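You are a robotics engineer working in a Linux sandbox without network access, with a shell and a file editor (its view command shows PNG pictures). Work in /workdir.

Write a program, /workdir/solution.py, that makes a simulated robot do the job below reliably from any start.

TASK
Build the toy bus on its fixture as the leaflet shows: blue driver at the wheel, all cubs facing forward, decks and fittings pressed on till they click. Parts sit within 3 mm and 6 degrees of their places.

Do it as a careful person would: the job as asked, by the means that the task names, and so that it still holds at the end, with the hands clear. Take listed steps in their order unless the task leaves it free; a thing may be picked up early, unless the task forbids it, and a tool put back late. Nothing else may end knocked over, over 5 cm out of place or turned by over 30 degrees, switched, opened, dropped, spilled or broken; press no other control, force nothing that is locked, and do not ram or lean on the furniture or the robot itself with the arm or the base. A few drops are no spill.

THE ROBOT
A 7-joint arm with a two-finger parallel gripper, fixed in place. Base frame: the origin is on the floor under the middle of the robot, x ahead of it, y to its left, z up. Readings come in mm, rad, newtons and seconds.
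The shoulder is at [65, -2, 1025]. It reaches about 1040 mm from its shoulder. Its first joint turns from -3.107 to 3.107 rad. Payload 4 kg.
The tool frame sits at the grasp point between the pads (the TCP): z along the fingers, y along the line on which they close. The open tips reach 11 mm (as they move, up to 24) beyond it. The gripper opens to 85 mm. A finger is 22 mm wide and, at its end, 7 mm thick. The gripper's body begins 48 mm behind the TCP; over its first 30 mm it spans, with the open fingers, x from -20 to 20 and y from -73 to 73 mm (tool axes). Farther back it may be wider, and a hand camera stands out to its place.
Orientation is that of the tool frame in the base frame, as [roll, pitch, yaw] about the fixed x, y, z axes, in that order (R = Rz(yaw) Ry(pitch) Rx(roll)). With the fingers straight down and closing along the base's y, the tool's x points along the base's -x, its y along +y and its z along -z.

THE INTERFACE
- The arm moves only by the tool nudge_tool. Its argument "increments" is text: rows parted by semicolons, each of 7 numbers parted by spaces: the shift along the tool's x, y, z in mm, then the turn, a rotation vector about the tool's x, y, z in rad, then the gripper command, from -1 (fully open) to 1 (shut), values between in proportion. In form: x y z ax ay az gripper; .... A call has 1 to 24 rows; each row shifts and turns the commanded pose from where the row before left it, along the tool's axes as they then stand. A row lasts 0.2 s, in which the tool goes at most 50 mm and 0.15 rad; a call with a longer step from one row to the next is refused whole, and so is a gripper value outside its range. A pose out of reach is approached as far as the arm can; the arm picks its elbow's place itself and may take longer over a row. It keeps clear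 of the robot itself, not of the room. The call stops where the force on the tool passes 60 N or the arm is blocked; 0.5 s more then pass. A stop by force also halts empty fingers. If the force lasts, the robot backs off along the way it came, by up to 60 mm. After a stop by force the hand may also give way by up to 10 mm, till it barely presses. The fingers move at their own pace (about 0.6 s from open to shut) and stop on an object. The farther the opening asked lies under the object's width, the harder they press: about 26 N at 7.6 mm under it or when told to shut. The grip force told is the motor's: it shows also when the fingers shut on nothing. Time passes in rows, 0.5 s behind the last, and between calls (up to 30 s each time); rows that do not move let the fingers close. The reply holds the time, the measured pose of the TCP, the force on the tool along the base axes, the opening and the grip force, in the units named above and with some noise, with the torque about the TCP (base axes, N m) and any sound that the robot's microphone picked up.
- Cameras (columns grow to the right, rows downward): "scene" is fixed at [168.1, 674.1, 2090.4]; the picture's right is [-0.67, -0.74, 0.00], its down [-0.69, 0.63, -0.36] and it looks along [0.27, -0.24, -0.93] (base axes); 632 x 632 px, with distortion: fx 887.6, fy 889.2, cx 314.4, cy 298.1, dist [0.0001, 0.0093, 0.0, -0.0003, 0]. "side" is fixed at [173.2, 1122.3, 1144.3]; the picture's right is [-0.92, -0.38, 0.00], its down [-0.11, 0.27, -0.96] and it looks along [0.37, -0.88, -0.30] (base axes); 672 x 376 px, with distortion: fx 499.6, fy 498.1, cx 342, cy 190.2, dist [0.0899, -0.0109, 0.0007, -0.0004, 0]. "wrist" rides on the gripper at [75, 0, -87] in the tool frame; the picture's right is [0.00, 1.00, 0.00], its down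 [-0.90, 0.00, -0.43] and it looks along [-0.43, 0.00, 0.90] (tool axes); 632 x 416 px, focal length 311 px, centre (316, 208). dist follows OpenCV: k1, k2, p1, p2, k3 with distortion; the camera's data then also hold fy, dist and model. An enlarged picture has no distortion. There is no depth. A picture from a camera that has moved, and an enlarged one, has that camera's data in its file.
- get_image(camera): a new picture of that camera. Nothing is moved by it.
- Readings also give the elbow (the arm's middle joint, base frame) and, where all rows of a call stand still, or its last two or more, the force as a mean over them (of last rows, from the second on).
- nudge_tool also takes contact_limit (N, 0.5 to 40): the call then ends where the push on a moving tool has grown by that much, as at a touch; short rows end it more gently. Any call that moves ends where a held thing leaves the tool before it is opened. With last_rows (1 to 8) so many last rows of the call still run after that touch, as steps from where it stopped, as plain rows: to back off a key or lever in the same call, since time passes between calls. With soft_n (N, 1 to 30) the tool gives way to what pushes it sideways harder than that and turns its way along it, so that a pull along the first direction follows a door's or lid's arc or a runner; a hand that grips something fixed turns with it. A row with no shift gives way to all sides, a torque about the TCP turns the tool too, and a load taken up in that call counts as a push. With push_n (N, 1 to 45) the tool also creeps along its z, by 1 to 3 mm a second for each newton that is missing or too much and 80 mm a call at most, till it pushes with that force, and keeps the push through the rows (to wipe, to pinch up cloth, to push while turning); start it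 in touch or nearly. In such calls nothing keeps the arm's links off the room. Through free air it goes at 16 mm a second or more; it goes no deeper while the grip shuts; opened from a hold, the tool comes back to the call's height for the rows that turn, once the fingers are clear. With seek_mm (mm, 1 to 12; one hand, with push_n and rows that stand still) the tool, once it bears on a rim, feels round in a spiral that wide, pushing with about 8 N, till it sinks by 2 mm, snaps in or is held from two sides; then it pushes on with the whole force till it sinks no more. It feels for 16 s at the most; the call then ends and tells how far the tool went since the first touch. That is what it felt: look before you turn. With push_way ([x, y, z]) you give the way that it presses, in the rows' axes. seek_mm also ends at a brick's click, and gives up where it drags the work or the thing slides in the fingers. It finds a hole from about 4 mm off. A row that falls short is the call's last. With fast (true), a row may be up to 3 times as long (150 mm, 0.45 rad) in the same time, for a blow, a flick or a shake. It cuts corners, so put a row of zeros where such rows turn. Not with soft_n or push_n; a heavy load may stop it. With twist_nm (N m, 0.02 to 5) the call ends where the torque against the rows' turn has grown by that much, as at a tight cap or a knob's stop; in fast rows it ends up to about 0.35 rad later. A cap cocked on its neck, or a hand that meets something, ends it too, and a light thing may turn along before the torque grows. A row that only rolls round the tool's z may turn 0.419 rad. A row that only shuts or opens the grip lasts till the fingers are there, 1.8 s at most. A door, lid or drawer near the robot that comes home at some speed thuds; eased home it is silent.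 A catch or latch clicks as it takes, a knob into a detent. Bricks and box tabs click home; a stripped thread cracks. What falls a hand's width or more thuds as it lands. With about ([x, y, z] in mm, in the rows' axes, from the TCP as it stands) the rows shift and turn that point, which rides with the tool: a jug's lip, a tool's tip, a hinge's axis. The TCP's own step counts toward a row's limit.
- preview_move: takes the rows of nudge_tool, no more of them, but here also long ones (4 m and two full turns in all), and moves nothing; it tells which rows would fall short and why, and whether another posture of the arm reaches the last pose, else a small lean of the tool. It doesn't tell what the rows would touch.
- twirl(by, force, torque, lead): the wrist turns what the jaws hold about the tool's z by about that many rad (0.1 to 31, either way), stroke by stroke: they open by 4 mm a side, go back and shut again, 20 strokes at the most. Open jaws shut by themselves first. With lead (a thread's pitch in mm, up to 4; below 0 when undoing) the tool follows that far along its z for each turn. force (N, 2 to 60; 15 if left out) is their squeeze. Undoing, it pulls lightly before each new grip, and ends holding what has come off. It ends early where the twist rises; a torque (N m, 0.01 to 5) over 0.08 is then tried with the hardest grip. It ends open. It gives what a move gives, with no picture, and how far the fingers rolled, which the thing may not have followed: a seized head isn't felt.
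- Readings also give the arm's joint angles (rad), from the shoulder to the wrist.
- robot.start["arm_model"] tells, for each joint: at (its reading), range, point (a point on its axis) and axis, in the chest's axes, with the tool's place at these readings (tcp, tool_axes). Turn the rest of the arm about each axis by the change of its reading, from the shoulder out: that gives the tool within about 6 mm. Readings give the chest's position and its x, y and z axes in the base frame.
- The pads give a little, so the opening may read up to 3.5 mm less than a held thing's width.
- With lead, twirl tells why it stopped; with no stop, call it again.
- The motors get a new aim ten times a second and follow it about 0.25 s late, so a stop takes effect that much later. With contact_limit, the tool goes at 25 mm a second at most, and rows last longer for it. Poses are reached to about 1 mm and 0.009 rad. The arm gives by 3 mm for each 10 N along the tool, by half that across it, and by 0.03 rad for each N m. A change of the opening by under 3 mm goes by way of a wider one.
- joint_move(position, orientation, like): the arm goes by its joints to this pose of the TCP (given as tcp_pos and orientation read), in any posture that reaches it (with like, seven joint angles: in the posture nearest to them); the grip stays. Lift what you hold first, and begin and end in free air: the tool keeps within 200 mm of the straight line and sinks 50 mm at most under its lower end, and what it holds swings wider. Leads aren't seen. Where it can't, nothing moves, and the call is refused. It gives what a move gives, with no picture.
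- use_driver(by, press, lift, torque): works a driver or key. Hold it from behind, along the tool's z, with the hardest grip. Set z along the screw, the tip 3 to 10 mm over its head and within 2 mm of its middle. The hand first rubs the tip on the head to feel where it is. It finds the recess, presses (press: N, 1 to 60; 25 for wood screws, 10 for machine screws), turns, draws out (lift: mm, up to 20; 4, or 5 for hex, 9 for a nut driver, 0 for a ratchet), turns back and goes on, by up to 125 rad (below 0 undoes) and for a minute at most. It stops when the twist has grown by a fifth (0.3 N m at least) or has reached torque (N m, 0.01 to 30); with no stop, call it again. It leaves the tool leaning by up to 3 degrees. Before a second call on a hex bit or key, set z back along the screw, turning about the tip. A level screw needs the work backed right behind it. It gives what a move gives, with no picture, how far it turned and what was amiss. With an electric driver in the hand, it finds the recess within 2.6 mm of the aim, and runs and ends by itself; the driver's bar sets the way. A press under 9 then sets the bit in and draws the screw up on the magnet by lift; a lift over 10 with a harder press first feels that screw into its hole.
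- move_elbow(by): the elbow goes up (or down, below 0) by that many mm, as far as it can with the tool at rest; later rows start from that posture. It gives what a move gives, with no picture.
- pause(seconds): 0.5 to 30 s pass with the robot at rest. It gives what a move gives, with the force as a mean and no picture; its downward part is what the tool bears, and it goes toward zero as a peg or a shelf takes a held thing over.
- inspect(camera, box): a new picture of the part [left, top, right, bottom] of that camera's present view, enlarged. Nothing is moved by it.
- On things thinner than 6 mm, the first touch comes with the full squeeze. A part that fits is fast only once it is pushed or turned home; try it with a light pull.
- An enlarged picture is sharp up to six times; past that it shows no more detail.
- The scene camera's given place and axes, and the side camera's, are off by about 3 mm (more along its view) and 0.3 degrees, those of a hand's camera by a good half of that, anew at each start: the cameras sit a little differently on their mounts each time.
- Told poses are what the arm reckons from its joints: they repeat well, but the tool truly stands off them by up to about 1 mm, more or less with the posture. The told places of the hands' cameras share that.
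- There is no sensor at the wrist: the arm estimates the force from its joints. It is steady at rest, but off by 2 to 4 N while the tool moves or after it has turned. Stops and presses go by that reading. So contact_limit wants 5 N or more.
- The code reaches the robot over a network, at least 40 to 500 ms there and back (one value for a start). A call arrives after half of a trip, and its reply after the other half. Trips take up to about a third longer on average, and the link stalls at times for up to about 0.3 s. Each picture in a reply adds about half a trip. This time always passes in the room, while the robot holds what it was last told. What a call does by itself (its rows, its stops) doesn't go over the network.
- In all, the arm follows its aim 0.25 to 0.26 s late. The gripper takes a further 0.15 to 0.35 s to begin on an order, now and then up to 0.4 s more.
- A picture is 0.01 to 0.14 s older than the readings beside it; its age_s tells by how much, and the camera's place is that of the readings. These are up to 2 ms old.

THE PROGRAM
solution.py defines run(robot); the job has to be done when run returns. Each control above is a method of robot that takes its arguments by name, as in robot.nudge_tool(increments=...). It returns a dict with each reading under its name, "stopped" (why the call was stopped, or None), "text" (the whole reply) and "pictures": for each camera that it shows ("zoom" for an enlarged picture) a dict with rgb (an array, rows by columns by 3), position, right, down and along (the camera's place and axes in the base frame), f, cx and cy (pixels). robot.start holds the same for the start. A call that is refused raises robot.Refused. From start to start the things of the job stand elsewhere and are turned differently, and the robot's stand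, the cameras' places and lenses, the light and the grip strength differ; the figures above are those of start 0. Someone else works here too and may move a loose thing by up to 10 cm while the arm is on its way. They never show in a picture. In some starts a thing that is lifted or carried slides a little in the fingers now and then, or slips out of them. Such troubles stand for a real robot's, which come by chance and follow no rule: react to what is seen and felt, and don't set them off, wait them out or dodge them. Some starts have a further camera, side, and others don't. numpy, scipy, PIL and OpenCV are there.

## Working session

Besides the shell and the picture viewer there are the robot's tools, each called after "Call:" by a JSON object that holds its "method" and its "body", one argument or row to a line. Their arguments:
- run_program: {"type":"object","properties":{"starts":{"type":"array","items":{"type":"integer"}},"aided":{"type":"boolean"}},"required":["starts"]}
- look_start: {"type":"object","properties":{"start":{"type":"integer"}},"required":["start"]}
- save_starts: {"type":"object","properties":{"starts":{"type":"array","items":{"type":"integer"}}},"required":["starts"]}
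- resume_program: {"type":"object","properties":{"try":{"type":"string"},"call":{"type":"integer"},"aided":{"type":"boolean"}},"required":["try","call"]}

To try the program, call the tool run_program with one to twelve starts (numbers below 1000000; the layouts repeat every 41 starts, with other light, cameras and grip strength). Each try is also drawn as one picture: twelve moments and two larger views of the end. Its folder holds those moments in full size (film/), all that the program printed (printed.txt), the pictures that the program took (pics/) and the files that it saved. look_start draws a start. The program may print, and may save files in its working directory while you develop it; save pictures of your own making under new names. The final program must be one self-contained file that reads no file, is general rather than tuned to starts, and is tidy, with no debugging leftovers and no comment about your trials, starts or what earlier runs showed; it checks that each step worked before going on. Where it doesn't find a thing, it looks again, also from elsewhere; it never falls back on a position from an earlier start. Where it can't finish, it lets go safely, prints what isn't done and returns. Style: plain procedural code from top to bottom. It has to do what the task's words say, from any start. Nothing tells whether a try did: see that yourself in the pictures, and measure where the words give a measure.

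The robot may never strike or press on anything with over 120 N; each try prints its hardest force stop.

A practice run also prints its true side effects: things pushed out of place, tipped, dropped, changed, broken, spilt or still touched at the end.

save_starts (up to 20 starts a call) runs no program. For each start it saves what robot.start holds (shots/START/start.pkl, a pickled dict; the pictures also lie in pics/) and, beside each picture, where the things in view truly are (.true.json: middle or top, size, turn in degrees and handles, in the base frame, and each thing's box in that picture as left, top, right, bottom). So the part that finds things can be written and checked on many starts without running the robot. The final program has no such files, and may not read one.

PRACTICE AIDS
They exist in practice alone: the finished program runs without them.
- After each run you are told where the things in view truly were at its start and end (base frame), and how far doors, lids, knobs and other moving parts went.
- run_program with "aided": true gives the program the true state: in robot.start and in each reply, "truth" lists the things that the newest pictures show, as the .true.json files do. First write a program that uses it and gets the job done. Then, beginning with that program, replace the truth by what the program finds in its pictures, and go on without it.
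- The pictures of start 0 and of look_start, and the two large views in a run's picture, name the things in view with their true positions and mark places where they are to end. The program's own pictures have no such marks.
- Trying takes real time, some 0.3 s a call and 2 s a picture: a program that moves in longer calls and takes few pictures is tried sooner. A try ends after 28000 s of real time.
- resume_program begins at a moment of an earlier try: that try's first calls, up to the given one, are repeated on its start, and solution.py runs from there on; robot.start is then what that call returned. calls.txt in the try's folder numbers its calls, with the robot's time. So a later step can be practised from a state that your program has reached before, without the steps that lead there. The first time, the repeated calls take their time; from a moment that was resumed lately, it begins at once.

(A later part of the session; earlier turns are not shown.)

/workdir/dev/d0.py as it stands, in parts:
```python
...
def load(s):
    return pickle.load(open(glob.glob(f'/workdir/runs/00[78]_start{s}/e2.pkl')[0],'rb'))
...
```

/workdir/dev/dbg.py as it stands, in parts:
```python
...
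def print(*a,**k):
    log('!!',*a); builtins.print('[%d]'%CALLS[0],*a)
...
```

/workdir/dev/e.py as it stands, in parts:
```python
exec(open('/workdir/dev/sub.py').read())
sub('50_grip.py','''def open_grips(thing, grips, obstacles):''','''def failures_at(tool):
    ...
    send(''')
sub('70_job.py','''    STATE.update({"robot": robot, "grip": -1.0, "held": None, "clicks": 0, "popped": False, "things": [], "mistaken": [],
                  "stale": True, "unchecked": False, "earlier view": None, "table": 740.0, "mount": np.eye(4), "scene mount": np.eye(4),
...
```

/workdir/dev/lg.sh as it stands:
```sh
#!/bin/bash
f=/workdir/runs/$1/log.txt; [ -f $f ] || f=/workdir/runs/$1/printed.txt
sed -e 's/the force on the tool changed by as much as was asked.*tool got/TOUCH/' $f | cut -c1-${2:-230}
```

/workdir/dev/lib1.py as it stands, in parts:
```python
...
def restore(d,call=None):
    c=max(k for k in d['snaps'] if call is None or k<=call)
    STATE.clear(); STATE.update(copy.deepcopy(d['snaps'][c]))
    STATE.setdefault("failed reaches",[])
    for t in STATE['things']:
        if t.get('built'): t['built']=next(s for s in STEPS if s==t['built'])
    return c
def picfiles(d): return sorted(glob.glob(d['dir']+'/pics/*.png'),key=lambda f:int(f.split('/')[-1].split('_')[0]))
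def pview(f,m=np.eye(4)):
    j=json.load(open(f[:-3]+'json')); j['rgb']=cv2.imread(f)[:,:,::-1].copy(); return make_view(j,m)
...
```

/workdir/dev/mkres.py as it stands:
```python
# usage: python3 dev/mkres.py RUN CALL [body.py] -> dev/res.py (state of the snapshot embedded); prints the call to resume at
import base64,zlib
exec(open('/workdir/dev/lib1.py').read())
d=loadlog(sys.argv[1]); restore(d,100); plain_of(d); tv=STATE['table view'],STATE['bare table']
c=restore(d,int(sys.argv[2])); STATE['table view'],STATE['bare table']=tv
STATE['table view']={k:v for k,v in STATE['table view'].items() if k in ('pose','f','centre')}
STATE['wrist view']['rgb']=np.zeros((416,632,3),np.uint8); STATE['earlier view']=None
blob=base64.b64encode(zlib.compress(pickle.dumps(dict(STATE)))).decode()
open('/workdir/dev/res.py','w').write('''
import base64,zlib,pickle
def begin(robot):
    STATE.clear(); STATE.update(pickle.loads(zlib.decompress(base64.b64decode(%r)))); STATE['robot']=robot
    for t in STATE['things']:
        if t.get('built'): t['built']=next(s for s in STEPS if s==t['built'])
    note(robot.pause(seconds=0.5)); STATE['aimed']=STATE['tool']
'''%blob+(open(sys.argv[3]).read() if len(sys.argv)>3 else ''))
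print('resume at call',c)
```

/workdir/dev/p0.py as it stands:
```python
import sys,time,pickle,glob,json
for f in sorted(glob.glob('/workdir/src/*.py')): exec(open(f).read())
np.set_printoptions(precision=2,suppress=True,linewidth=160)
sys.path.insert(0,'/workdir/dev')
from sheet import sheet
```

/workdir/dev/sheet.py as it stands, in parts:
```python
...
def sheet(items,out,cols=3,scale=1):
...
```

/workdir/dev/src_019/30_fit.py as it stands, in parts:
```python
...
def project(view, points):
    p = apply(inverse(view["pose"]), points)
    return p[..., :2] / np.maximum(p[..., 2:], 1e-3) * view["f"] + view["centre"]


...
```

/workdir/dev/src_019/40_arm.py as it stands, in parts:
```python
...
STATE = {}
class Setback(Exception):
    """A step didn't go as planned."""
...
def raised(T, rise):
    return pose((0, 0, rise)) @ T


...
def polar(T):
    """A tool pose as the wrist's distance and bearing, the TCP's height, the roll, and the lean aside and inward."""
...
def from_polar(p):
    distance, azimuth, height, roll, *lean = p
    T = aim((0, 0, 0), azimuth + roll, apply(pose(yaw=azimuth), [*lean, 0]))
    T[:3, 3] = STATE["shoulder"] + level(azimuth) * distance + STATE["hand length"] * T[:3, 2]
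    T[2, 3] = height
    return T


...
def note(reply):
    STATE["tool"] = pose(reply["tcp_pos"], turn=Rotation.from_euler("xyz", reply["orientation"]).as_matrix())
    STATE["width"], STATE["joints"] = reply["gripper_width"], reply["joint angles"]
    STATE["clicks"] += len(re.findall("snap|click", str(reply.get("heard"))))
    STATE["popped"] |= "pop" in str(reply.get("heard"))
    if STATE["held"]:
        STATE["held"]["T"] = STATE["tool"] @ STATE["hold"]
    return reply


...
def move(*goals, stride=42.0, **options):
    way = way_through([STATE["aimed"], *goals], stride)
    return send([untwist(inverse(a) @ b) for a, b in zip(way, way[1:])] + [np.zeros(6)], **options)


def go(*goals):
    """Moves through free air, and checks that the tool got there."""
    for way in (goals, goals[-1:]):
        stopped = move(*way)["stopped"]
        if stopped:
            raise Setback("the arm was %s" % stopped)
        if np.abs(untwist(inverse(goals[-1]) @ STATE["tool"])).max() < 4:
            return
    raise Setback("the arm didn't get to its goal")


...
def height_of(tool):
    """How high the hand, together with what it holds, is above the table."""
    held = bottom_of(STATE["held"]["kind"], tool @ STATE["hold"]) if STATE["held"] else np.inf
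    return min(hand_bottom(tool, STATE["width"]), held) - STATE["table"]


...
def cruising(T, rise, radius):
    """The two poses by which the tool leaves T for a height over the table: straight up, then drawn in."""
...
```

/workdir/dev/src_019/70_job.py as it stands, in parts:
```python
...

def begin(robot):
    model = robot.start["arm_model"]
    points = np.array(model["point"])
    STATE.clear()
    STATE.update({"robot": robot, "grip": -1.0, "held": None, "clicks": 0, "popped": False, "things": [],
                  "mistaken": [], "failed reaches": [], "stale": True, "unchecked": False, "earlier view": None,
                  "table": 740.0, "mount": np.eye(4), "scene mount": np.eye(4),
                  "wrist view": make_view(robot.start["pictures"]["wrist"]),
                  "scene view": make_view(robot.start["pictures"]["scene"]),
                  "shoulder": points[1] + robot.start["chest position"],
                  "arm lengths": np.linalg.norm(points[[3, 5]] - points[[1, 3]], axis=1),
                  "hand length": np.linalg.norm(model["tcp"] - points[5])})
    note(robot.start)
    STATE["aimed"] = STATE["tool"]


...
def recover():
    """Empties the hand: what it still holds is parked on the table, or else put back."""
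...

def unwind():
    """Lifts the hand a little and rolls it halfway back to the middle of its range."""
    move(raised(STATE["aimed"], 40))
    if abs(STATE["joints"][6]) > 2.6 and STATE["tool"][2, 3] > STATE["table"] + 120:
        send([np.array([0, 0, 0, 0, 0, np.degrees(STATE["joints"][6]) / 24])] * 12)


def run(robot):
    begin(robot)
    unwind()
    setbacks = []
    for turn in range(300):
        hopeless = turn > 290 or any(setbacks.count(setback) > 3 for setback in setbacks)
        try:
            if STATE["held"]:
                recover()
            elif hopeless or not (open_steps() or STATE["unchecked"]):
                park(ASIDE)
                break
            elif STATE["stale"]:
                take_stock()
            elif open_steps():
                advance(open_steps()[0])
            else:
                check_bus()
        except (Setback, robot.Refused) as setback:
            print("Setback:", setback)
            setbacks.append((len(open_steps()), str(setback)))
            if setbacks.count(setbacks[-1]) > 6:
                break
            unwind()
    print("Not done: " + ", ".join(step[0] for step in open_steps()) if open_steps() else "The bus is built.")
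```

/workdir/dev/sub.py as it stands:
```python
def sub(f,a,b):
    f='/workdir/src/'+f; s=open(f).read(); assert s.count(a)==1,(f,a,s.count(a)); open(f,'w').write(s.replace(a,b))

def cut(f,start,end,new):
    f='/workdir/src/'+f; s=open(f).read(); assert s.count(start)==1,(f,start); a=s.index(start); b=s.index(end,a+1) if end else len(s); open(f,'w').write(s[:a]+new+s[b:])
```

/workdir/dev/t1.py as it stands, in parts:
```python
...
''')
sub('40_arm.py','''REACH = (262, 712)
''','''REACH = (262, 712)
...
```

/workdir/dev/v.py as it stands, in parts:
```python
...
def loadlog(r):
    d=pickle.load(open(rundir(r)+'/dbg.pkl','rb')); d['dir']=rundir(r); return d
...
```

```bash
cd /workdir; dev/lg.sh 019_start41 200 | head -60; python3 - <<'E'
import pickle,glob,numpy as np
np.set_printoptions(precision=2,suppress=True,linewidth=200)
for f in sorted(glob.glob('shots/*/start.pkl'),key=lambda f:int(f.split('/')[1])):
    s=pickle.load(open(f,'rb'))
    print(f.split('/')[1],np.array(s['tcp_pos']),np.array(s['orientation']),np.array(s['joint angles']),np.array(s['elbow']))
print(s['arm_model'])
E
```

```text
    [2] move_elbow out of reach, approached as far as the arm can: row 1 tcp [ 457.4  -46.2 1079.2] w 85.3 [ 2.24 -0.31  2.15  1.53  0.26  1.44  3.04]
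    [3]  out of reach, approached as far as the arm can: row 6 (row 6: joint 6, 7 at its end (1 is at the shoulder); short by 19.0 mm and 0.122 rad) tcp [ 434.  -142.3 1065.2] w 85.3 [ 2.02 -1.09  1.0
    [4]  out of reach, approached as far as the arm can: row 1 (row 1: joint 6, 7 at its end (1 is at the shoulder); short by 19.0 mm and 0.122 rad) tcp [ 432.6 -141.7 1064.2] w 85.3 [ 2.02 -1.09  1.0
!! Setback: the arm didn't get to its goal
    [5]  out of reach, approached as far as the arm can: row 1 (row 1: joint 6, 7 at its end (1 is at the shoulder); short by 36.0 mm and 0.0 rad) tcp [ 432.1 -140.7 1068.8] w 85.3 [ 2.02 -1.08  1.02 
    [7] move_elbow out of reach, approached as far as the arm can: row 1 tcp [ 432.4 -140.6 1069.3] w 85.3 [ 2.07 -0.27  2.28  1.57  0.21  1.39  2.46]
STOCK call 6 - 19 lacking {} gone [] new ['pillar [484, 321, 740] 0.49']
STEP 0 ('chassis', None, 'fixture', (0, 0, 16)) call 19 t=20 cpu 12
    [21] move_elbow out of reach, approached as far as the arm can: row 1 tcp [ 294.7 -324.9 1033.2] w 49.9 [ 1.72 -0.26  2.61  1.64  0.13  1.28 -0.09]
    [24] move_elbow out of reach, approached as far as the arm can: row 1 tcp [550.1 239.4 888.8] w 49.9 [ 3.06 -0.9   2.14  1.4   0.76  1.25 -2.88]
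    [27] move_elbow out of reach, approached as far as the arm can: row 1 tcp [550.2 239.2 889.2] w 50.4 [ 3.04 -0.92  2.1   1.4   0.8   1.28 -1.33]
    [30] move_elbow out of reach, approached as far as the arm can: row 1 tcp [550.1 239.4 889.2] w 49.9 [ 3.05 -0.9   2.13  1.4   0.78  1.26  0.26]
mount [ 0.57  0.    0.77 -0.06  0.09 -0.08] table 739.22 fixture [548.47 240.09 739.22] -89.99
    [34] move_elbow out of reach, approached as far as the arm can: row 1 tcp [549.7 240.1 889.3] w 49.9 [ 3.05 -0.91  2.11  1.4   0.79  1.27  1.81]
    [35]  out of reach, approached as far as the arm can: row 2 (row 2: joint 1 at its end (1 is at the shoulder); short by 26.0 mm and 0.052 rad) tcp [537.6 283.5 882.8] w 49.9 [ 3.06 -1.22  1.6   1.
    [36]  out of reach, approached as far as the arm can: row 1 (row 1: joint 1 at its end (1 is at the shoulder); short by 35.0 mm and 0.07 rad) tcp [537.6 283.4 882.8] w 49.9 [ 3.06 -1.24  1.57  1.3
!! Setback: the arm didn't get to its goal
    [38] move_elbow out of reach, approached as far as the arm can: row 1 tcp [537.  282.2 923.1] w 49.9 [ 3.06 -1.12  1.65  1.32  1.12  1.6   1.65]
    [39]  out of reach, approached as far as the arm can: row 1 (row 1: joint 1 at its end (1 is at the shoulder); short by 37.0 mm and 0.07 rad) tcp [537.  282.2 923.1] w 49.9 [ 3.06 -1.12  1.65  1.3
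    [40]  out of reach, approached as far as the arm can: row 1 (row 1: joint 1 at its end (1 is at the shoulder); short by 36.0 mm and 0.07 rad) tcp [537.  282.2 923.1] w 49.9 [ 3.06 -1.12  1.65  1.3
!! Setback: the arm didn't get to its goal
    [41]  out of reach, approached as far as the arm can: row 1 (row 1: joint 1 at its end (1 is at the shoulder); short by 20.0 mm and 0.017 rad) tcp [539.  281.6 943.5] w 49.9 [ 3.06 -1.09  1.63  1.
    [42] move_elbow out of reach, approached as far as the arm can: row 1 tcp [539.  281.4 943.4] w 49.9 [ 3.06 -1.08  1.65  1.29  1.08  1.61  1.67]
    [43]  out of reach, approached as far as the arm can: row 1 (row 1: joint 1 at its end (1 is at the shoulder); short by 37.0 mm and 0.07 rad) tcp [539.  281.5 943.3] w 49.9 [ 3.06 -1.08  1.65  1.2
    [44]  out of reach, approached as far as the arm can: row 1 (row 1: joint 1 at its end (1 is at the shoulder); short by 37.0 mm and 0.07 rad) tcp [538.6 282.6 942.2] w 49.9 [ 3.06 -1.08  1.66  1.3
!! Setback: the arm didn't get to its goal
    [45]  out of reach, approached as far as the arm can: row 1 (row 1: joint 1 at its end (1 is at the shoulder); short by 27.0 mm and 0.0 rad) tcp [539.4 281.7 955.5] w 49.9 [ 3.06 -1.06  1.64  1.29
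    [46] move_elbow out of reach, approached as far as the arm can: row 1 tcp [539.5 281.7 955.2] w 49.9 [ 3.06 -1.06  1.64  1.28  1.07  1.62  1.67]
!! Not done: chassis, ballast, wheel set, wheel set, lower deck, steering wheel, cub, cub, cub, bonnet, flower, pillar, pillar, pillar, pillar, upper deck, windscreen, cub, cub, cub
!! END pics 15 t=81 cpu 13
0 [ 203.1  413.4 1021.5] [-3.14  0.    3.14] [ 1.2   0.33 -0.05  1.54  0.02  1.27  1.89] [ 115.   125.1 1422.8]
1 [ 359.3  287.4 1078. ] [ 3.14  0.   -3.14] [ 0.7   0.25 -0.08  1.46  0.02  1.43  2.36] [ 142.9   63.1 1432.1]
2 [558.8  -6.2 995.3] [-3.14  0.    3.14] [ 0.43  0.56  0.76  1.4  -0.38  1.34 -2.81] [ 268.1   88.8 1379.1]
3 [ 432.5 -157.2 1063.5] [3.14 0.   3.14] [-0.08  0.23  0.42  1.55 -0.1   1.38 -2.64] [ 159.  -14. 1434.]
4 [ 441.5 -128.8 1068.5] [ 3.14  0.   -3.14] [ 0.    0.23  0.42  1.54 -0.09  1.39 -2.71] [ 157.    -6.1 1433.9]
5 [ 279.2  365.1 1033.1] [-3.14  0.    3.14] [ 1.02  0.3  -0.01  1.54  0.    1.3   2.11] [ 129.   102.  1426.9]
6 [527.1 136.4 993.6] [ 3.14  0.   -3.14] [-0.23  0.62 -0.89  1.4   0.48  1.34  2.46] [ 291.9  -61.  1370.8]
7 [ 528.   129.6 1079. ] [-3.14  0.    3.14] [-0.16  0.53 -0.78  1.2   0.36  1.56  2.59] [ 264.   -40.9 1390.9]
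8 [ 431.7 -108.7 1062.8] [-3.14  0.    3.14] [ 0.31  0.22  0.75  1.61 -0.15  1.38 -2.68] [ 152.9   22.1 1434.9]
9 [ 305.8  329.  1017.3] [-3.14  0.   -3.14] [ 0.93  0.27 -0.    1.63  0.    1.24  2.21] [ 133.1   87.8 1430.1]
10 [ 260.7  388.1 1053.9] [-3.14  0.    3.14] [ 1.08  0.31 -0.01  1.46  0.    1.37  2.05] [ 124.9  111.1 1425.1]
11 [ 356.3  290.4 1021.9] [3.14 0.   3.14] [ 0.72  0.28 -0.07  1.6   0.02  1.25  2.35] [ 150.8   73.  1429.2]
12 [ 134.7  421.5 1043.2] [ 3.14  0.   -3.14] [ 1.36  0.29 -0.04  1.51  0.01  1.33  1.74] [  90.2  119.1 1427. ]
13 [340.1 309.7 992.8] [-3.14  0.    3.14] [ 0.82  0.31 -0.02  1.66  0.01  1.17  2.3 ] [ 152.    90.  1426.1]
14 [ 346.7  235.5 1064.4] [-3.14  0.    3.14] [ 0.45  0.17 -0.27  1.62  0.04  1.36  2.41] [ 123.    25.1 1440. ]
15 [242.5 453.2 999.1] [ 3.14  0.   -3.14] [ 1.2   0.46  0.02  1.41 -0.01  1.27  1.96] [ 134.1  173.1 1400.9]
16 [ 439.1 -113.3 1080.3] [-3.14 -0.   -3.14] [ 0.25  0.23  0.69  1.54 -0.15  1.44 -2.68] [ 157.2   16.9 1433.9]
17 [540.4 -58.6 987.6] [ 3.14  0.   -3.14] [ 0.32  0.52  0.71  1.47 -0.35  1.28 -2.72] [ 263.1   60.  1388.1]
18 [542.3 249.7 982.3] [ 3.14  0.   -3.14] [ 0.2   0.67 -0.54  1.21  0.33  1.35  2.43] [ 314.2   44.  1357.9]
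19 [ 448.5  102.3 1055.3] [ 3.14  0.   -3.14] [-0.51  0.43 -1.13  1.54  0.39  1.42  2.49] [ 204.2  -91.  1409.7]
41 [ 457.1  -46.  1039.2] [ 3.14 -0.   -3.14] [ 2.12 -0.85  1.35  1.64  0.83  1.69  2.4 ] [ 230.9 -261.1 1306.9]
42 [ 204.1  412.3 1086. ] [3.14 0.   3.14] [ 1.23  0.3  -0.01  1.37  0.    1.47  1.91] [ 106.9  115.1 1427.1]
49 [475.8 -18.1 998. ] [ 3.14  0.   -3.14] [ 0.85  0.69  1.54  1.69 -0.69  1.46 -2.37] [ 249.1  197.  1345.1]
51 [ 450.8  168.3 1067.9] [ 3.14  0.   -3.14] [-0.15  0.38 -0.82  1.44  0.28  1.44  2.47] [ 210.1  -29.9 1417. ]
52 [ 260.4  379.1 1065. ] [-3.14  0.   -3.14] [ 1.04  0.29 -0.06  1.46  0.02  1.4   2.04] [ 124.9  100.  1427.8]
54 [ 330.3  319.6 1066.7] [-3.14  0.   -3.14] [ 0.85  0.26 -0.02  1.48  0.01  1.4   2.27] [ 136.1   79.  1431. ]
56 [ 156.7  423.7 1003.7] [ 3.14  0.   -3.14] [ 1.33  0.34 -0.01  1.58  0.01  1.22  1.79] [  97.9  134.1 1421.8]
58 [ 323.6  321.7 1062.2] [ 3.14  0.   -3.14] [ 0.84  0.26 -0.05  1.5   0.01  1.38  2.25] [ 135.9   77.2 1432.1]
59 [ 453.8  -75.4 1055.6] [ 3.14  0.   -3.14] [ 0.16  0.23  0.46  1.58 -0.1   1.35 -2.84] [ 158.8   10.  1434. ]
60 [543.1 -21.4 983.1] [3.14 0.   3.14] [ 0.42  0.53  0.76  1.48 -0.38  1.28 -2.77] [ 261.1   83.1 1385. ]
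62 [ 477.7 -122.4 1088.2] [-3.14  0.    3.14] [ 0.08  0.31  0.52  1.39 -0.15  1.49 -2.71] [ 191.     3.8 1425. ]
63 [ 460.1  287.7 1053.3] [-3.14  0.    3.14] [ 0.48  0.46 -0.24  1.25  0.1   1.44  2.44] [ 226.9   80.8 1402.9]
64 [396.  328.2 998.1] [3.14 0.   3.14] [ 0.68  0.43 -0.14  1.47  0.06  1.24  2.32] [ 199.1  105.  1407.8]
65 [ 500.9  -83.5 1079.9] [-3.14  0.   -3.14] [ 0.18  0.35  0.54  1.36 -0.18  1.48 -2.79] [ 204.7   19.2 1419.1]
66 [ 352.1  295.5 1084.2] [ 3.14 -0.    3.14] [ 0.75  0.25 -0.05  1.45  0.01  1.45  2.34] [ 140.    66.9 1433.2]
67 [ 424.6  176.4 1053.4] [-3.14  0.    3.14] [-0.01  0.29 -0.61  1.55  0.17  1.36  2.52] [ 178.1   -6.8 1429. ]
68 [ 374.9  305.2 1037.3] [ 3.14  0.   -3.14] [ 0.67  0.33 -0.14  1.49  0.05  1.32  2.33] [ 170.    80.  1423.1]
69 [ 395.9  290.3 1026.4] [3.14 0.   3.14] [ 0.57  0.35 -0.2   1.5   0.07  1.3   2.36] [ 184.9   73.  1419.9]
82 [ 532.7  -84.3 1010.7] [-3.14  0.   -3.14] [ 0.3   0.5   0.79  1.43 -0.36  1.35 -2.65] [ 259.9   56.  1391.1]
83 [ 306.   343.3 1010.7] [ 3.14  0.   -3.14] [ 0.93  0.3  -0.02  1.61  0.01  1.23  2.19] [ 139.8   98.1 1426.1]
84 [ 483.2   86.5 1044.2] [-3.14  0.    3.14] [-0.49  0.52 -1.11  1.48  0.46  1.44  2.51] [ 236.1 -103.  1393. ]
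85 [ 471.5   52.1 1004.8] [3.14 0.   3.14] [-0.53  0.45 -0.96  1.62  0.39  1.27  2.64] [ 209.9  -98.1 1405.1]
86 [ 439.7  134.8 1014.6] [ 3.14  0.   -3.14] [-0.21  0.35 -0.75  1.64  0.25  1.25  2.56] [ 193.9  -35.9 1422.2]
87 [ 476.3   -2.1 1019.6] [-3.14  0.   -3.14] [-0.82  0.71 -1.46  1.58  0.7   1.49  2.46] [ 236.  -203.2 1349.1]
88 [ 492.7 -101.2 1068.9] [ 3.14 -0.   -3.14] [ 0.13  0.34  0.52  1.41 -0.17  1.44 -2.75] [ 202.9   12.1 1420.1]
89 [ 482.5 -207.  1006.9] [3.14 0.   3.14] [-0.04  0.46  0.64  1.48 -0.28  1.3  -2.43] [ 247.8  -15.1 1401. ]
90 [164.6 400.9 994.3] [3.14 0.   3.14] [ 1.32  0.3   0.01  1.67 -0.    1.17  1.83] [  97.   118.9 1427. ]
91 [ 434.8  163.8 1084. ] [3.14 0.   3.14] [-0.15  0.32 -0.78  1.45  0.23  1.46  2.51] [ 185.9  -26.  1424.9]
92 [ 331.6  259.  1017. ] [ 3.14  0.   -3.14] [ 0.65  0.2  -0.13  1.73  0.03  1.21  2.35] [ 128.9   46.  1437. ]
93 [ 506.7 -196.  1015.9] [-3.14  0.   -3.14] [ 0.03  0.51  0.73  1.39 -0.34  1.37 -2.44] [ 267.9   -1.8 1390. ]
94 [ 260.1  379.1 1047.7] [3.14 0.   3.14] [1.08 0.29 0.   1.5  0.   1.35 2.06] [ 122.  105. 1427.]
95 [ 459.6   20.  1060.2] [ 3.14  0.   -3.14] [ 2.27 -0.77  1.4   1.59  0.76  1.67  2.31] [ 251.9 -213.9 1331.9]
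96 [249.5 354.9 993.2] [ 3.14  0.   -3.14] [1.08 0.28 0.   1.71 0.   1.16 2.06] [ 119.2   99.2 1430. ]
97 [354.6 337.2 994.3] [-3.14  0.   -3.14] [ 0.76  0.38 -0.13  1.56  0.05  1.21  2.25] [ 176.   104.  1416.1]
98 [ 462.5  285.2 1015.3] [3.14 0.   3.14] [ 0.46  0.48 -0.25  1.35  0.12  1.33  2.43] [ 235.    80.9 1398.9]
99 [ 310.9  339.  1000.8] [-3.14  0.   -3.14] [0.93 0.31 0.   1.63 0.   1.2  2.21] [ 141.2  100.1 1424.9]
100 [ 439.5  134.6 1049.5] [ 3.14  0.   -3.14] [-0.41  0.42 -1.09  1.55  0.38  1.4   2.43] [ 210.   -74.2 1410.9]
101 [ 331.9  318.2 1070.7] [ 3.14  0.   -3.14] [ 0.85  0.26 -0.01  1.48  0.    1.41  2.28] [ 134.9   78.  1431.3]
102 [ 241.6  437.2 1036.8] [-3.14  0.    3.14] [ 1.18  0.41  0.01  1.37 -0.    1.36  1.97] [ 128.1  151.  1412. ]
103 [ 205.1  411.  1033.1] [-3.14 -0.    3.14] [ 1.22  0.32 -0.01  1.51  0.    1.31  1.91] [ 110.8  123.9 1424. ]
{'at': [1.22068, 0.32358, -0.01047, 1.50884, 0.00314, 1.31371, 1.90695], 'range': [[-3.05433, 3.05433], [-2.19911, 2.19911], [-3.05433, 3.05433], [0.03491, 2.53073], [-3.05433, 3.05433], [-2.04204, 2.04204], [-3.05433, 3.05433]], 'point': [[60.0, 0.0, -128.4], [65.0, -1.8, 0.0], [94.0, 58.8, 199.5], [110.9, 123.7, 399.0], [171.9, 315.7, 345.1], [205.8, 412.3, 317.7], [205.3, 411.6, 150.2]], 'axis': [[0.0, 0.0, 1.0], [-0.9393, 0.3431, 0.0], [-0.1091, -0.2986, -0.9481], [-0.9427, 0.3337, 0.0033], [-0.3215, -0.9109, 0.2586], [-0.943, 0.3329, 0.0003], [0.0018, 0.0042, 1.0]], 'slides': [False, False, False, False, False, False, False], 'tcp': [205.1, 411.0, 8.2], 'tool_axes': [[-1.0, 0.0033, 0.0018], [0.0033, 1.0, -0.0042], [-0.0018, -0.0042, -1.0]]}
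```

```bash
cd /workdir; python3 - <<'E'
exec(open('/workdir/dev/sub.py').read())
cut('70_job.py','def unwind():','def run(robot):','''def unwind():
    """Lifts the hand well clear and brings the joints to the posture in which the arm works, with the elbow up."""
    STATE["wound up"] = False
    move(*cruising(STATE["aimed"], 260, 500))
    azimuth = polar(STATE["tool"])[1]
    goal = from_polar([400, azimuth, STATE["shoulder"][2] + 30, 0, 0, 0])
    if height_of(STATE["tool"]) > 200:
        note(STATE["robot"].joint_move(position=goal[:3, 3].tolist(),
                                       orientation=Rotation.from_matrix(goal[:3, :3]).as_euler("xyz").tolist(),
                                       like=[float(np.radians(azimuth)), 0.3, 0, 1.5, 0, 1.3, 0]))
        STATE["aimed"] = STATE["tool"]


''')
sub('70_job.py','''    begin(robot)
    unwind()
''','''    begin(robot)
''')
sub('70_job.py','''            if STATE["held"]:
                recover()
''','''            if STATE["wound up"]:
                unwind()
            elif STATE["held"]:
                recover()
''')
sub('70_job.py','''                break
            unwind()
''','''                break
            move(raised(STATE["aimed"], 40))
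''')
sub('70_job.py','''"table": 740.0,''','''"wound up": True, "table": 740.0,''')
sub('40_arm.py','''    raise Setback("the arm didn't get to its goal")''','''    STATE["wound up"] = True
    raise Setback("the arm didn't get to its goal")''')
E
sed -i 's/STATE.setdefault("failed reaches",\[\])/STATE.setdefault("failed reaches",[]); STATE.setdefault("wound up",False)/' dev/lib1.py
dev/lg.sh 019_start61 220 | grep -v move_elbow | grep -n -E "STEP|SHIFT|RAKE|!!|RECOVER|pick" | head -80
```

```text
2:STEP 0 ('chassis', None, 'fixture', (0, 0, 16)) call 14 t=11 cpu 13
5:  pick chassis [453.84 589.29 741.25] yaw -87.8 lean 0 tilt 0 w 52.0 64.0 room 5.8 to [551.01 340.23 756.93] lean 0 
13:STEP 1 ('ballast', None, 'chassis', (0, 0, 8)) call 60 t=103 cpu 18
15:  pick ballast [649.13 324.98 740.97] yaw 42.7 lean 0 tilt 0 w 23.8 35.8 room 6.1 to [551.25 340.28 764.93] lean 0 
23:STEP 2 ('wheel set', None, 'chassis', (-52, 0, -5)) call 92 t=154 cpu 20
25:  pick wheel set [466.01 136.17 744.08] yaw 90.2 lean 0 tilt 0 w 75.8 85.0 room 4.6 to [550.92 392.27 751.93] lean 0 
34:STEP 3 ('wheel set', None, 'chassis', (52, 0, -5)) call 123 t=206 cpu 22
36:  pick wheel set [466.02  74.09 744.16] yaw 90.2 lean 0 tilt 0 w 75.8 85.0 room 4.6 to [551.58 288.28 751.93] lean 0 
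44:STEP 4 ('lower deck', None, 'chassis', (0, 0, 8)) call 153 t=255 cpu 25
51:  pick lower deck [533.4  645.54 740.89] yaw -89.1 lean 0 tilt 24 w 52.0 64.0 room 6.0 to [551.47 340.27 764.93] lean 0 
59:STEP 5 ('steering wheel', None, 'lower deck', (41, 0, 30)) call 199 t=338 cpu 29
61:  pick steering wheel [467.37 432.54 741.09] yaw 14.2 lean 0 tilt 0 w 19.0 31.0 room 6.1 to [551.76 299.28 794.93] lean 0 
69:STEP 6 ('cub', 'green', 'lower deck', (-52, 0, 18)) call 232 t=395 cpu 33
71:  pick cub [563.29 187.99 740.87] yaw 96.3 lean 0 tilt 0 w 25.2 37.2 room 5.7 to [551.27 392.28 782.93] lean 0 {'blue': 0.0, 'green': 1.59, 'orange': 0.0}
79:STEP 7 ('cub', 'green', 'lower deck', (-17, 0, 18)) call 266 t=457 cpu 43
81:  pick cub [583.51 118.61 740.85] yaw -79.6 lean 0 tilt 0 w 25.2 37.2 room 5.7 to [551.45 357.28 782.93] lean 0 {'blue': 0.0, 'green': 1.56, 'orange': 0.0}
89:STEP 8 ('cub', 'blue', 'lower deck', (18, 0, 18)) call 298 t=515 cpu 51
91:  pick cub [710.39 309.83 740.9 ] yaw -24.7 lean 0 tilt 12 w 25.2 37.2 room 5.7 to [551.64 322.28 782.93] lean 0 {'blue': 1.53, 'green': 0.0, 'orange': 0.0}
99:STEP 9 ('bonnet', None, 'lower deck', (68.5, 0, 30)) call 331 t=578 cpu 61
101:  pick bonnet [664.99 438.41 740.74] yaw -94.8 lean 0 tilt 24 w 47.9 59.9 room 4.1 to [551.91 271.78 794.93] lean 0 
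109:STEP 10 ('flower', None, 'bonnet', (1.4, 0, 15.2)) call 363 t=641 cpu 65
114:  pick flower [413.48 312.2  741.05] yaw 68.2 lean 0 tilt 0 w 17.7 29.7 room 5.9 to [551.27 270.56 810.13] lean 0 
122:STEP 11 ('pillar', None, 'lower deck', (-76, -19, 30)) call 393 t=701 cpu 77
124:  pick pillar [484.73 370.26 741.13] yaw 8.9 lean 0 tilt 0 w 11.6 23.6 room 5.8 to [532.14 416.18 794.93] lean 0 
132:STEP 12 ('pillar', None, 'lower deck', (-76, 19, 30)) call 425 t=765 cpu 88
134:  pick pillar [531.58 471.66 741.24] yaw 17.7 lean 0 tilt 0 w 11.6 23.6 room 5.3 to [570.14 416.38 794.93] lean 0 
142:STEP 13 ('pillar', None, 'lower deck', (44, -19, 30)) call 457 t=824 cpu 94
144:  pick pillar [364.6  109.57 741.23] yaw -6.1 lean 0 tilt 0 w 11.6 23.6 room 5.3 to [532.78 296.18 794.93] lean 0 
152:STEP 14 ('pillar', None, 'lower deck', (44, 19, 30)) call 487 t=875 cpu 98
154:  pick pillar [533.63 -34.56 741.21] yaw 14.5 lean 0 tilt 0 w 11.6 23.6 room 5.2 to [570.78 296.38 794.93] lean 0 
162:STEP 15 ('upper deck', None, 'lower deck', (-16, 0, 72)) call 519 t=930 cpu 101
169:!! Setback: the upper deck offers no grip
170:!! STOCK call 539 - 552 lacking {} gone ['cub'] new ['upper deck [705, 606, 757] 0.59 LEAN 180', 'cub [687, 221, 753] 0.59 LEAN 90']
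174:  SHIFT cub [687.62 220.72 752.23] yaw -115.6 lean 91 tilt 8 w 42.1 54.1 room 5.8 to [676.58 103.02 751.33] lean 89 {'blue': 0.0, 'green': 0.0, 'orange': 1.85}
183:  SHIFT cub [677.02 102.26 752.64] yaw -174.4 lean 91 tilt 48 w 23.3 35.3 room 6.0 to [677.52  81.68 740.93] lean 0 {'blue': 0.0, 'green': 0.0, 'orange': 1.78}
193:!! Setback: the upper deck offers no grip
194:!! STOCK call 604 - 616 lacking {} gone [] new ['upper deck [705, 606, 757] 0.60 LEAN 180']
199:!! Setback: the upper deck offers no grip
200:!! STOCK call 624 - 637 lacking {} gone [] new ['upper deck [705, 606, 757] 0.60 LEAN 180']
205:!! Setback: the upper deck offers no grip
206:!! Not done: upper deck, windscreen, cub, cub, cub
207:!! END pics 191 t=1282 cpu 241
```

```bash
cd /workdir; dev/lg.sh 019_start61 220 | grep -v move_elbow | sed -n 160,172p; ls runs/019_start61; ls runs/019_start61/pics | grep scene | head -30; cat dev/v.py | head -60; cat runs/019_start61/printed.txt | tail -40
```

```text
  pressed 9: off [-0.36  0.2   0.38] F [-0.5 -1.1  1.7]
  fit[519] check_fit pillar a=0.51 d= [-0.21  0.06  0.63  0.17 -0.21  2.76]
STEP 15 ('upper deck', None, 'lower deck', (-16, 0, 72)) call 519 t=930 cpu 101
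 check_bus call 519
  fit[525] check_fit lower deck a=0.61 d= [ 0.03 -0.12  1.23  0.04  0.11  0.12]
  fit[532] check_bus cub a=0.64 d= [ 0.    0.07  0.46  1.73  0.43 -0.19]
  fit[532] check_bus cub a=0.65 d= [-0.33 -0.2   1.02  0.2   0.2  -0.  ]
  fit[532] check_bus cub a=0.69 d= [-0.32 -0.18  1.04  0.18 -0.33  0.59]
  fit[538] look_over upper deck a=0.79 d= [-0.93 -0.32  0.67 -0.   -0.    0.6 ]
!! Setback: the upper deck offers no grip
!! STOCK call 539 - 552 lacking {} gone ['cub'] new ['upper deck [705, 606, 757] 0.59 LEAN 180', 'cub [687, 221, 753] 0.59 LEAN 90']
  fit[558] look_over cub a=0.50 d= [   0.22   -1.15    0.01 -121.16   59.53    0.83]
  fit[558] FREE look_over cub a=0.69 d= [   0.21   -1.12    0.64 -126.39   62.3     1.19]
calls.txt
dbg.pkl
film
film.png
log.txt
pics
printed.txt
solution.py
000_scene.json
000_scene.png
006_scene.json
006_scene.png
044_scene.json
044_scene.png
084_scene.json
084_scene.png
122_scene.json
122_scene.png
157_scene.json
157_scene.png
204_scene.json
204_scene.png
242_scene.json
242_scene.png
275_scene.json
275_scene.png
312_scene.json
312_scene.png
347_scene.json
347_scene.png
381_scene.json
381_scene.png
414_scene.json
414_scene.png
445_scene.json
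445_scene.png
479_scene.json
479_scene.png
exec(open('/workdir/dev/p0.py').read())
def rundir(r): return sorted(glob.glob(f'/workdir/runs/{r}*'),key=len)[0]
def loadlog(r):
    d=pickle.load(open(rundir(r)+'/dbg.pkl','rb')); d['dir']=rundir(r); return d
def full(d,v):
    if 'files' not in d:
        fs=sorted(glob.glob(d['dir']+'/pics/*_zoom.png'),key=lambda f:int(f.split('/')[-1].split('_')[0]))
        d['files']=[(f,json.load(open(f[:-3]+'json'))) for f in fs]
    f=min(d['files'],key=lambda x:np.abs(np.array(x[1]['position'])-v['told'][:3,3]).sum()+abs(x[1]['f']-v['f'])+abs(x[1]['cx']-0.5-v['centre'][0]))[0]
    return dict(v,rgb=cv2.imread(f)[:,:,::-1].copy())
def overlay(shape,T,v,others=(),img=None,n=700):
    im=(v['rgb'] if img is None else img).copy()
    pts,px,nr,_=trace(shape,T,v,others,n)
    if len(px)==0: return im
    off,w=match(v,px,nr,max(1,0.2*pixels_per_mm(v,T[:3,3])))
    for (a,b),ww in zip(px,w): cv2.circle(im,(int(a*16),int(b*16)),12,(0,255,0) if ww>0.4 else (255,255,0),-1,cv2.LINE_AA,4)
    return im
def near_of(e): return [(SHAPES[k],T) for k,T in e['near']]
def show(d,es,out='/workdir/dev/m1.png',cols=3,scale=0.7,key='T'):
    it=[]
    for e in es:
        for v in e['views']: it.append(('%d %s %s %.2f'%(v['call'],e['who'],e['kind'],e['a']),overlay(SHAPES[e['kind']],e[key],full(d,v),near_of(e))))
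    sheet(it,out,cols,scale)
[538] Setback: the upper deck offers no grip
[552] STOCK call 539 - 552 lacking {} gone ['cub'] new ['upper deck [705, 606, 757] 0.59 LEAN 180', 'cub [687, 221, 753] 0.59 LEAN 90']
[603] Setback: the upper deck offers no grip
[616] STOCK call 604 - 616 lacking {} gone [] new ['upper deck [705, 606, 757] 0.60 LEAN 180']
[623] Setback: the upper deck offers no grip
[637] STOCK call 624 - 637 lacking {} gone [] new ['upper deck [705, 606, 757] 0.60 LEAN 180']
[644] Setback: the upper deck offers no grip
[648] Not done: upper deck, windscreen, cub, cub, cub
[648] END pics 191 t=1282 cpu 241
```

```bash
cd /workdir; python3 - <<'E'
exec(open('/workdir/dev/lib1.py').read())
d=loadlog('019_start61'); restore(d,100)
it=[]
for n in ['006','044','084','122','157','204','242','275']:
    v=pview('runs/019_start61/pics/%s_scene.png'%n,STATE['scene mount'])
    c=project(v,np.array([640,250,750.])).astype(int)
    im=v['rgb'][c[1]-80:c[1]+80,c[0]-80:c[0]+80]
    it.append((n,cv2.resize(im,None,fx=2.5,fy=2.5,interpolation=cv2.INTER_CUBIC)))
sheet(it,'/workdir/dev/m1.png',4,1)
E
python3 dev/mkres.py 019_start61 539
```

```text
resume at call 539
```

View /workdir/dev/m1.png

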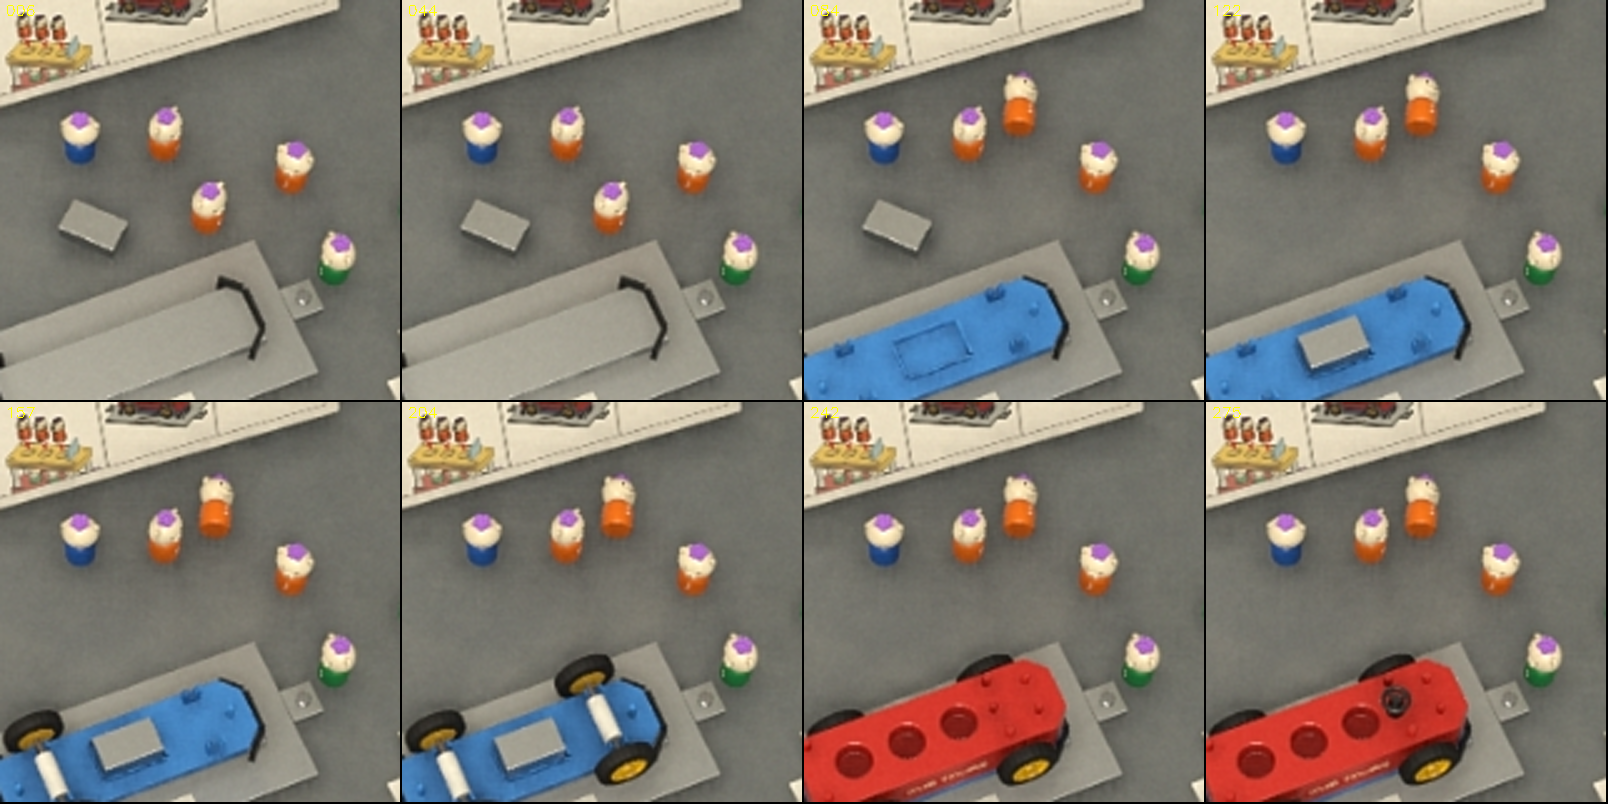

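```bash
cd /workdir; sed -n 28,70p runs/019_start61/calls.txt | cut -c1-200; dev/lg.sh 019_start61 220 | sed -n 1,20p
```

```text
28 46.3 s move_elbow
29 48.6 s nudge_tool
30 48.7 s inspect
31 54.1 s nudge_tool
32 54.9 s nudge_tool
33 54.9 s inspect
34 56.6 s move_elbow
35 62.2 s nudge_tool
36 64.3 s nudge_tool
37 64.4 s get_image
38 65.4 s nudge_tool
39 66.2 s move_elbow
40 71.6 s nudge_tool
41 74.4 s nudge_tool
42 74.5 s inspect
43 75.5 s nudge_tool
44 78.4 s nudge_tool
45 79.6 s nudge_tool
46 79.7 s inspect
47 80.7 s nudge_tool
48 83.5 s nudge_tool
49 83.5 s inspect
50 86.9 s nudge_tool
51 87.9 s nudge_tool
52 88.8 s nudge_tool
53 92.7 s nudge_tool
54 94.2 s nudge_tool
55 95.1 s nudge_tool
56 96.5 s nudge_tool
57 96.6 s inspect
58 102.0 s nudge_tool
59 102.8 s nudge_tool
60 102.9 s inspect
61 105.2 s move_elbow
62 106.8 s nudge_tool
63 106.8 s inspect
64 112.2 s nudge_tool
65 113.0 s nudge_tool
66 113.0 s inspect
67 119.2 s nudge_tool
68 120.0 s nudge_tool
69 120.0 s get_image
70 121.2 s nudge_tool
    [2] move_elbow out of reach, approached as far as the arm can: row 1 tcp [ 453.6  144.6 1079.6] w 85.3 [ 0.21  0.27 -0.18  1.45  0.05  1.43  2.75]
STOCK call 1 - 14 lacking {} gone [] new []
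STEP 0 ('chassis', None, 'fixture', (0, 0, 16)) call 14 t=11 cpu 13
    [16] move_elbow out of reach, approached as far as the arm can: row 1 tcp [ 288.3 -333.5 1035.6] w 50.3 [-0.55  0.26  0.55  1.62 -0.14  1.3   0.17]
    [19] move_elbow out of reach, approached as far as the arm can: row 1 tcp [542.6 337.  889.8] w 50.0 [ 0.75  0.8   0.29  1.19 -0.22  1.19 -2.2 ]
    [24] move_elbow out of reach, approached as far as the arm can: row 1 tcp [542.8 337.2 889.4] w 50.3 [ 0.44  0.82 -0.36  1.17  0.28  1.19  0.61]
mount [-0.35 -0.43 -1.68  0.13  0.34 -0.15] table 740.93 fixture [551.01 340.23 740.93] -89.71
    [28] move_elbow out of reach, approached as far as the arm can: row 1 tcp [542.7 337.2 889.9] w 50.3 [ 0.46  0.81 -0.3   1.17  0.24  1.19  2.21]
  fit[33] look_over chassis a=0.67 d= [-0.29 -0.87  0.72  0.    0.    0.19]
  pick chassis [453.84 589.29 741.25] yaw -87.8 lean 0 tilt 0 w 52.0 64.0 room 5.8 to [551.01 340.23 756.93] lean 0 
    [34] move_elbow out of reach, approached as far as the arm can: row 1 tcp [441.4 567.5 849.3] w 50.3 [ 1.1   0.89  0.27  1.18 -0.29  0.85 -0.59]
    [39] move_elbow out of reach, approached as far as the arm can: row 1 tcp [ 287.7 -332.5 1035.4] w 63.9 [-0.44  0.27  0.69  1.63 -0.17  1.3   0.2 ]
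  fit[42] reach_for chassis a=0.68 d= [ 0.05  0.01  0.   -0.   -0.   -0.  ]
  fit[46] in_hand chassis a=0.60 d= [ 0.24 -0.17  0.6   0.   -0.24 -0.  ]
  held w=52.0 f=43.9
  fit[49] in_hand chassis a=0.55 d= [-0.19 -0.08  0.44  0.   -0.32 -0.  ]
    [53]  stopped in row 16: TOUCH tcp [551.  328.5 779.2] w 52.0 
  pressed 9: off [-0.07 -0.27  0.22] F [ 0.  -0.1  1.7]
  fit[60] check_fit chassis a=0.67 d= [ 0.41  0.08  0.56  0.06 -0.39  0.15]
STEP 1 ('ballast', None, 'chassis', (0, 0, 8)) call 60 t=103 cpu 18
```

```bash
cd /workdir; python3 - <<'E'
exec(open('/workdir/dev/lib1.py').read())
d=loadlog('019_start61'); restore(d,100)
it=[]
for f in picfiles(d):
    n=int(f.split('/')[-1].split('_')[0])
    if 30<n<84 and 'zoom' in f or 'wrist' in f and 44<n<84:
        v=pview(f); it.append((f.split('/')[-1],v['rgb']))
print(len(it))
sheet(it,'/workdir/dev/m1.png',4,0.6)
E
ls runs/019_start61/pics | head -60 | tr '\n' ' '
```

```text
10
000_scene.json 000_scene.png 000_side.json 000_side.png 000_wrist.json 000_wrist.png 006_scene.json 006_scene.png 007_zoom.json 007_zoom.png 008_zoom.json 008_zoom.png 009_zoom.json 009_zoom.png 010_zoom.json 010_zoom.png 011_zoom.json 011_zoom.png 012_zoom.json 012_zoom.png 013_zoom.json 013_zoom.png 014_zoom.json 014_zoom.png 015_zoom.json 015_zoom.png 021_zoom.json 021_zoom.png 024_zoom.json 024_zoom.png 027_zoom.json 027_zoom.png 030_zoom.json 030_zoom.png 031_zoom.json 031_zoom.png 035_zoom.json 035_zoom.png 039_zoom.json 039_zoom.png 044_scene.json 044_scene.png 050_zoom.json 050_zoom.png 055_zoom.json 055_zoom.png 059_zoom.json 059_zoom.png 069_zoom.json 069_zoom.png 073_zoom.json 073_zoom.png 076_zoom.json 076_zoom.png 080_zoom.json 080_zoom.png 084_scene.json 084_scene.png 089_zoom.json 089_zoom.png 
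```

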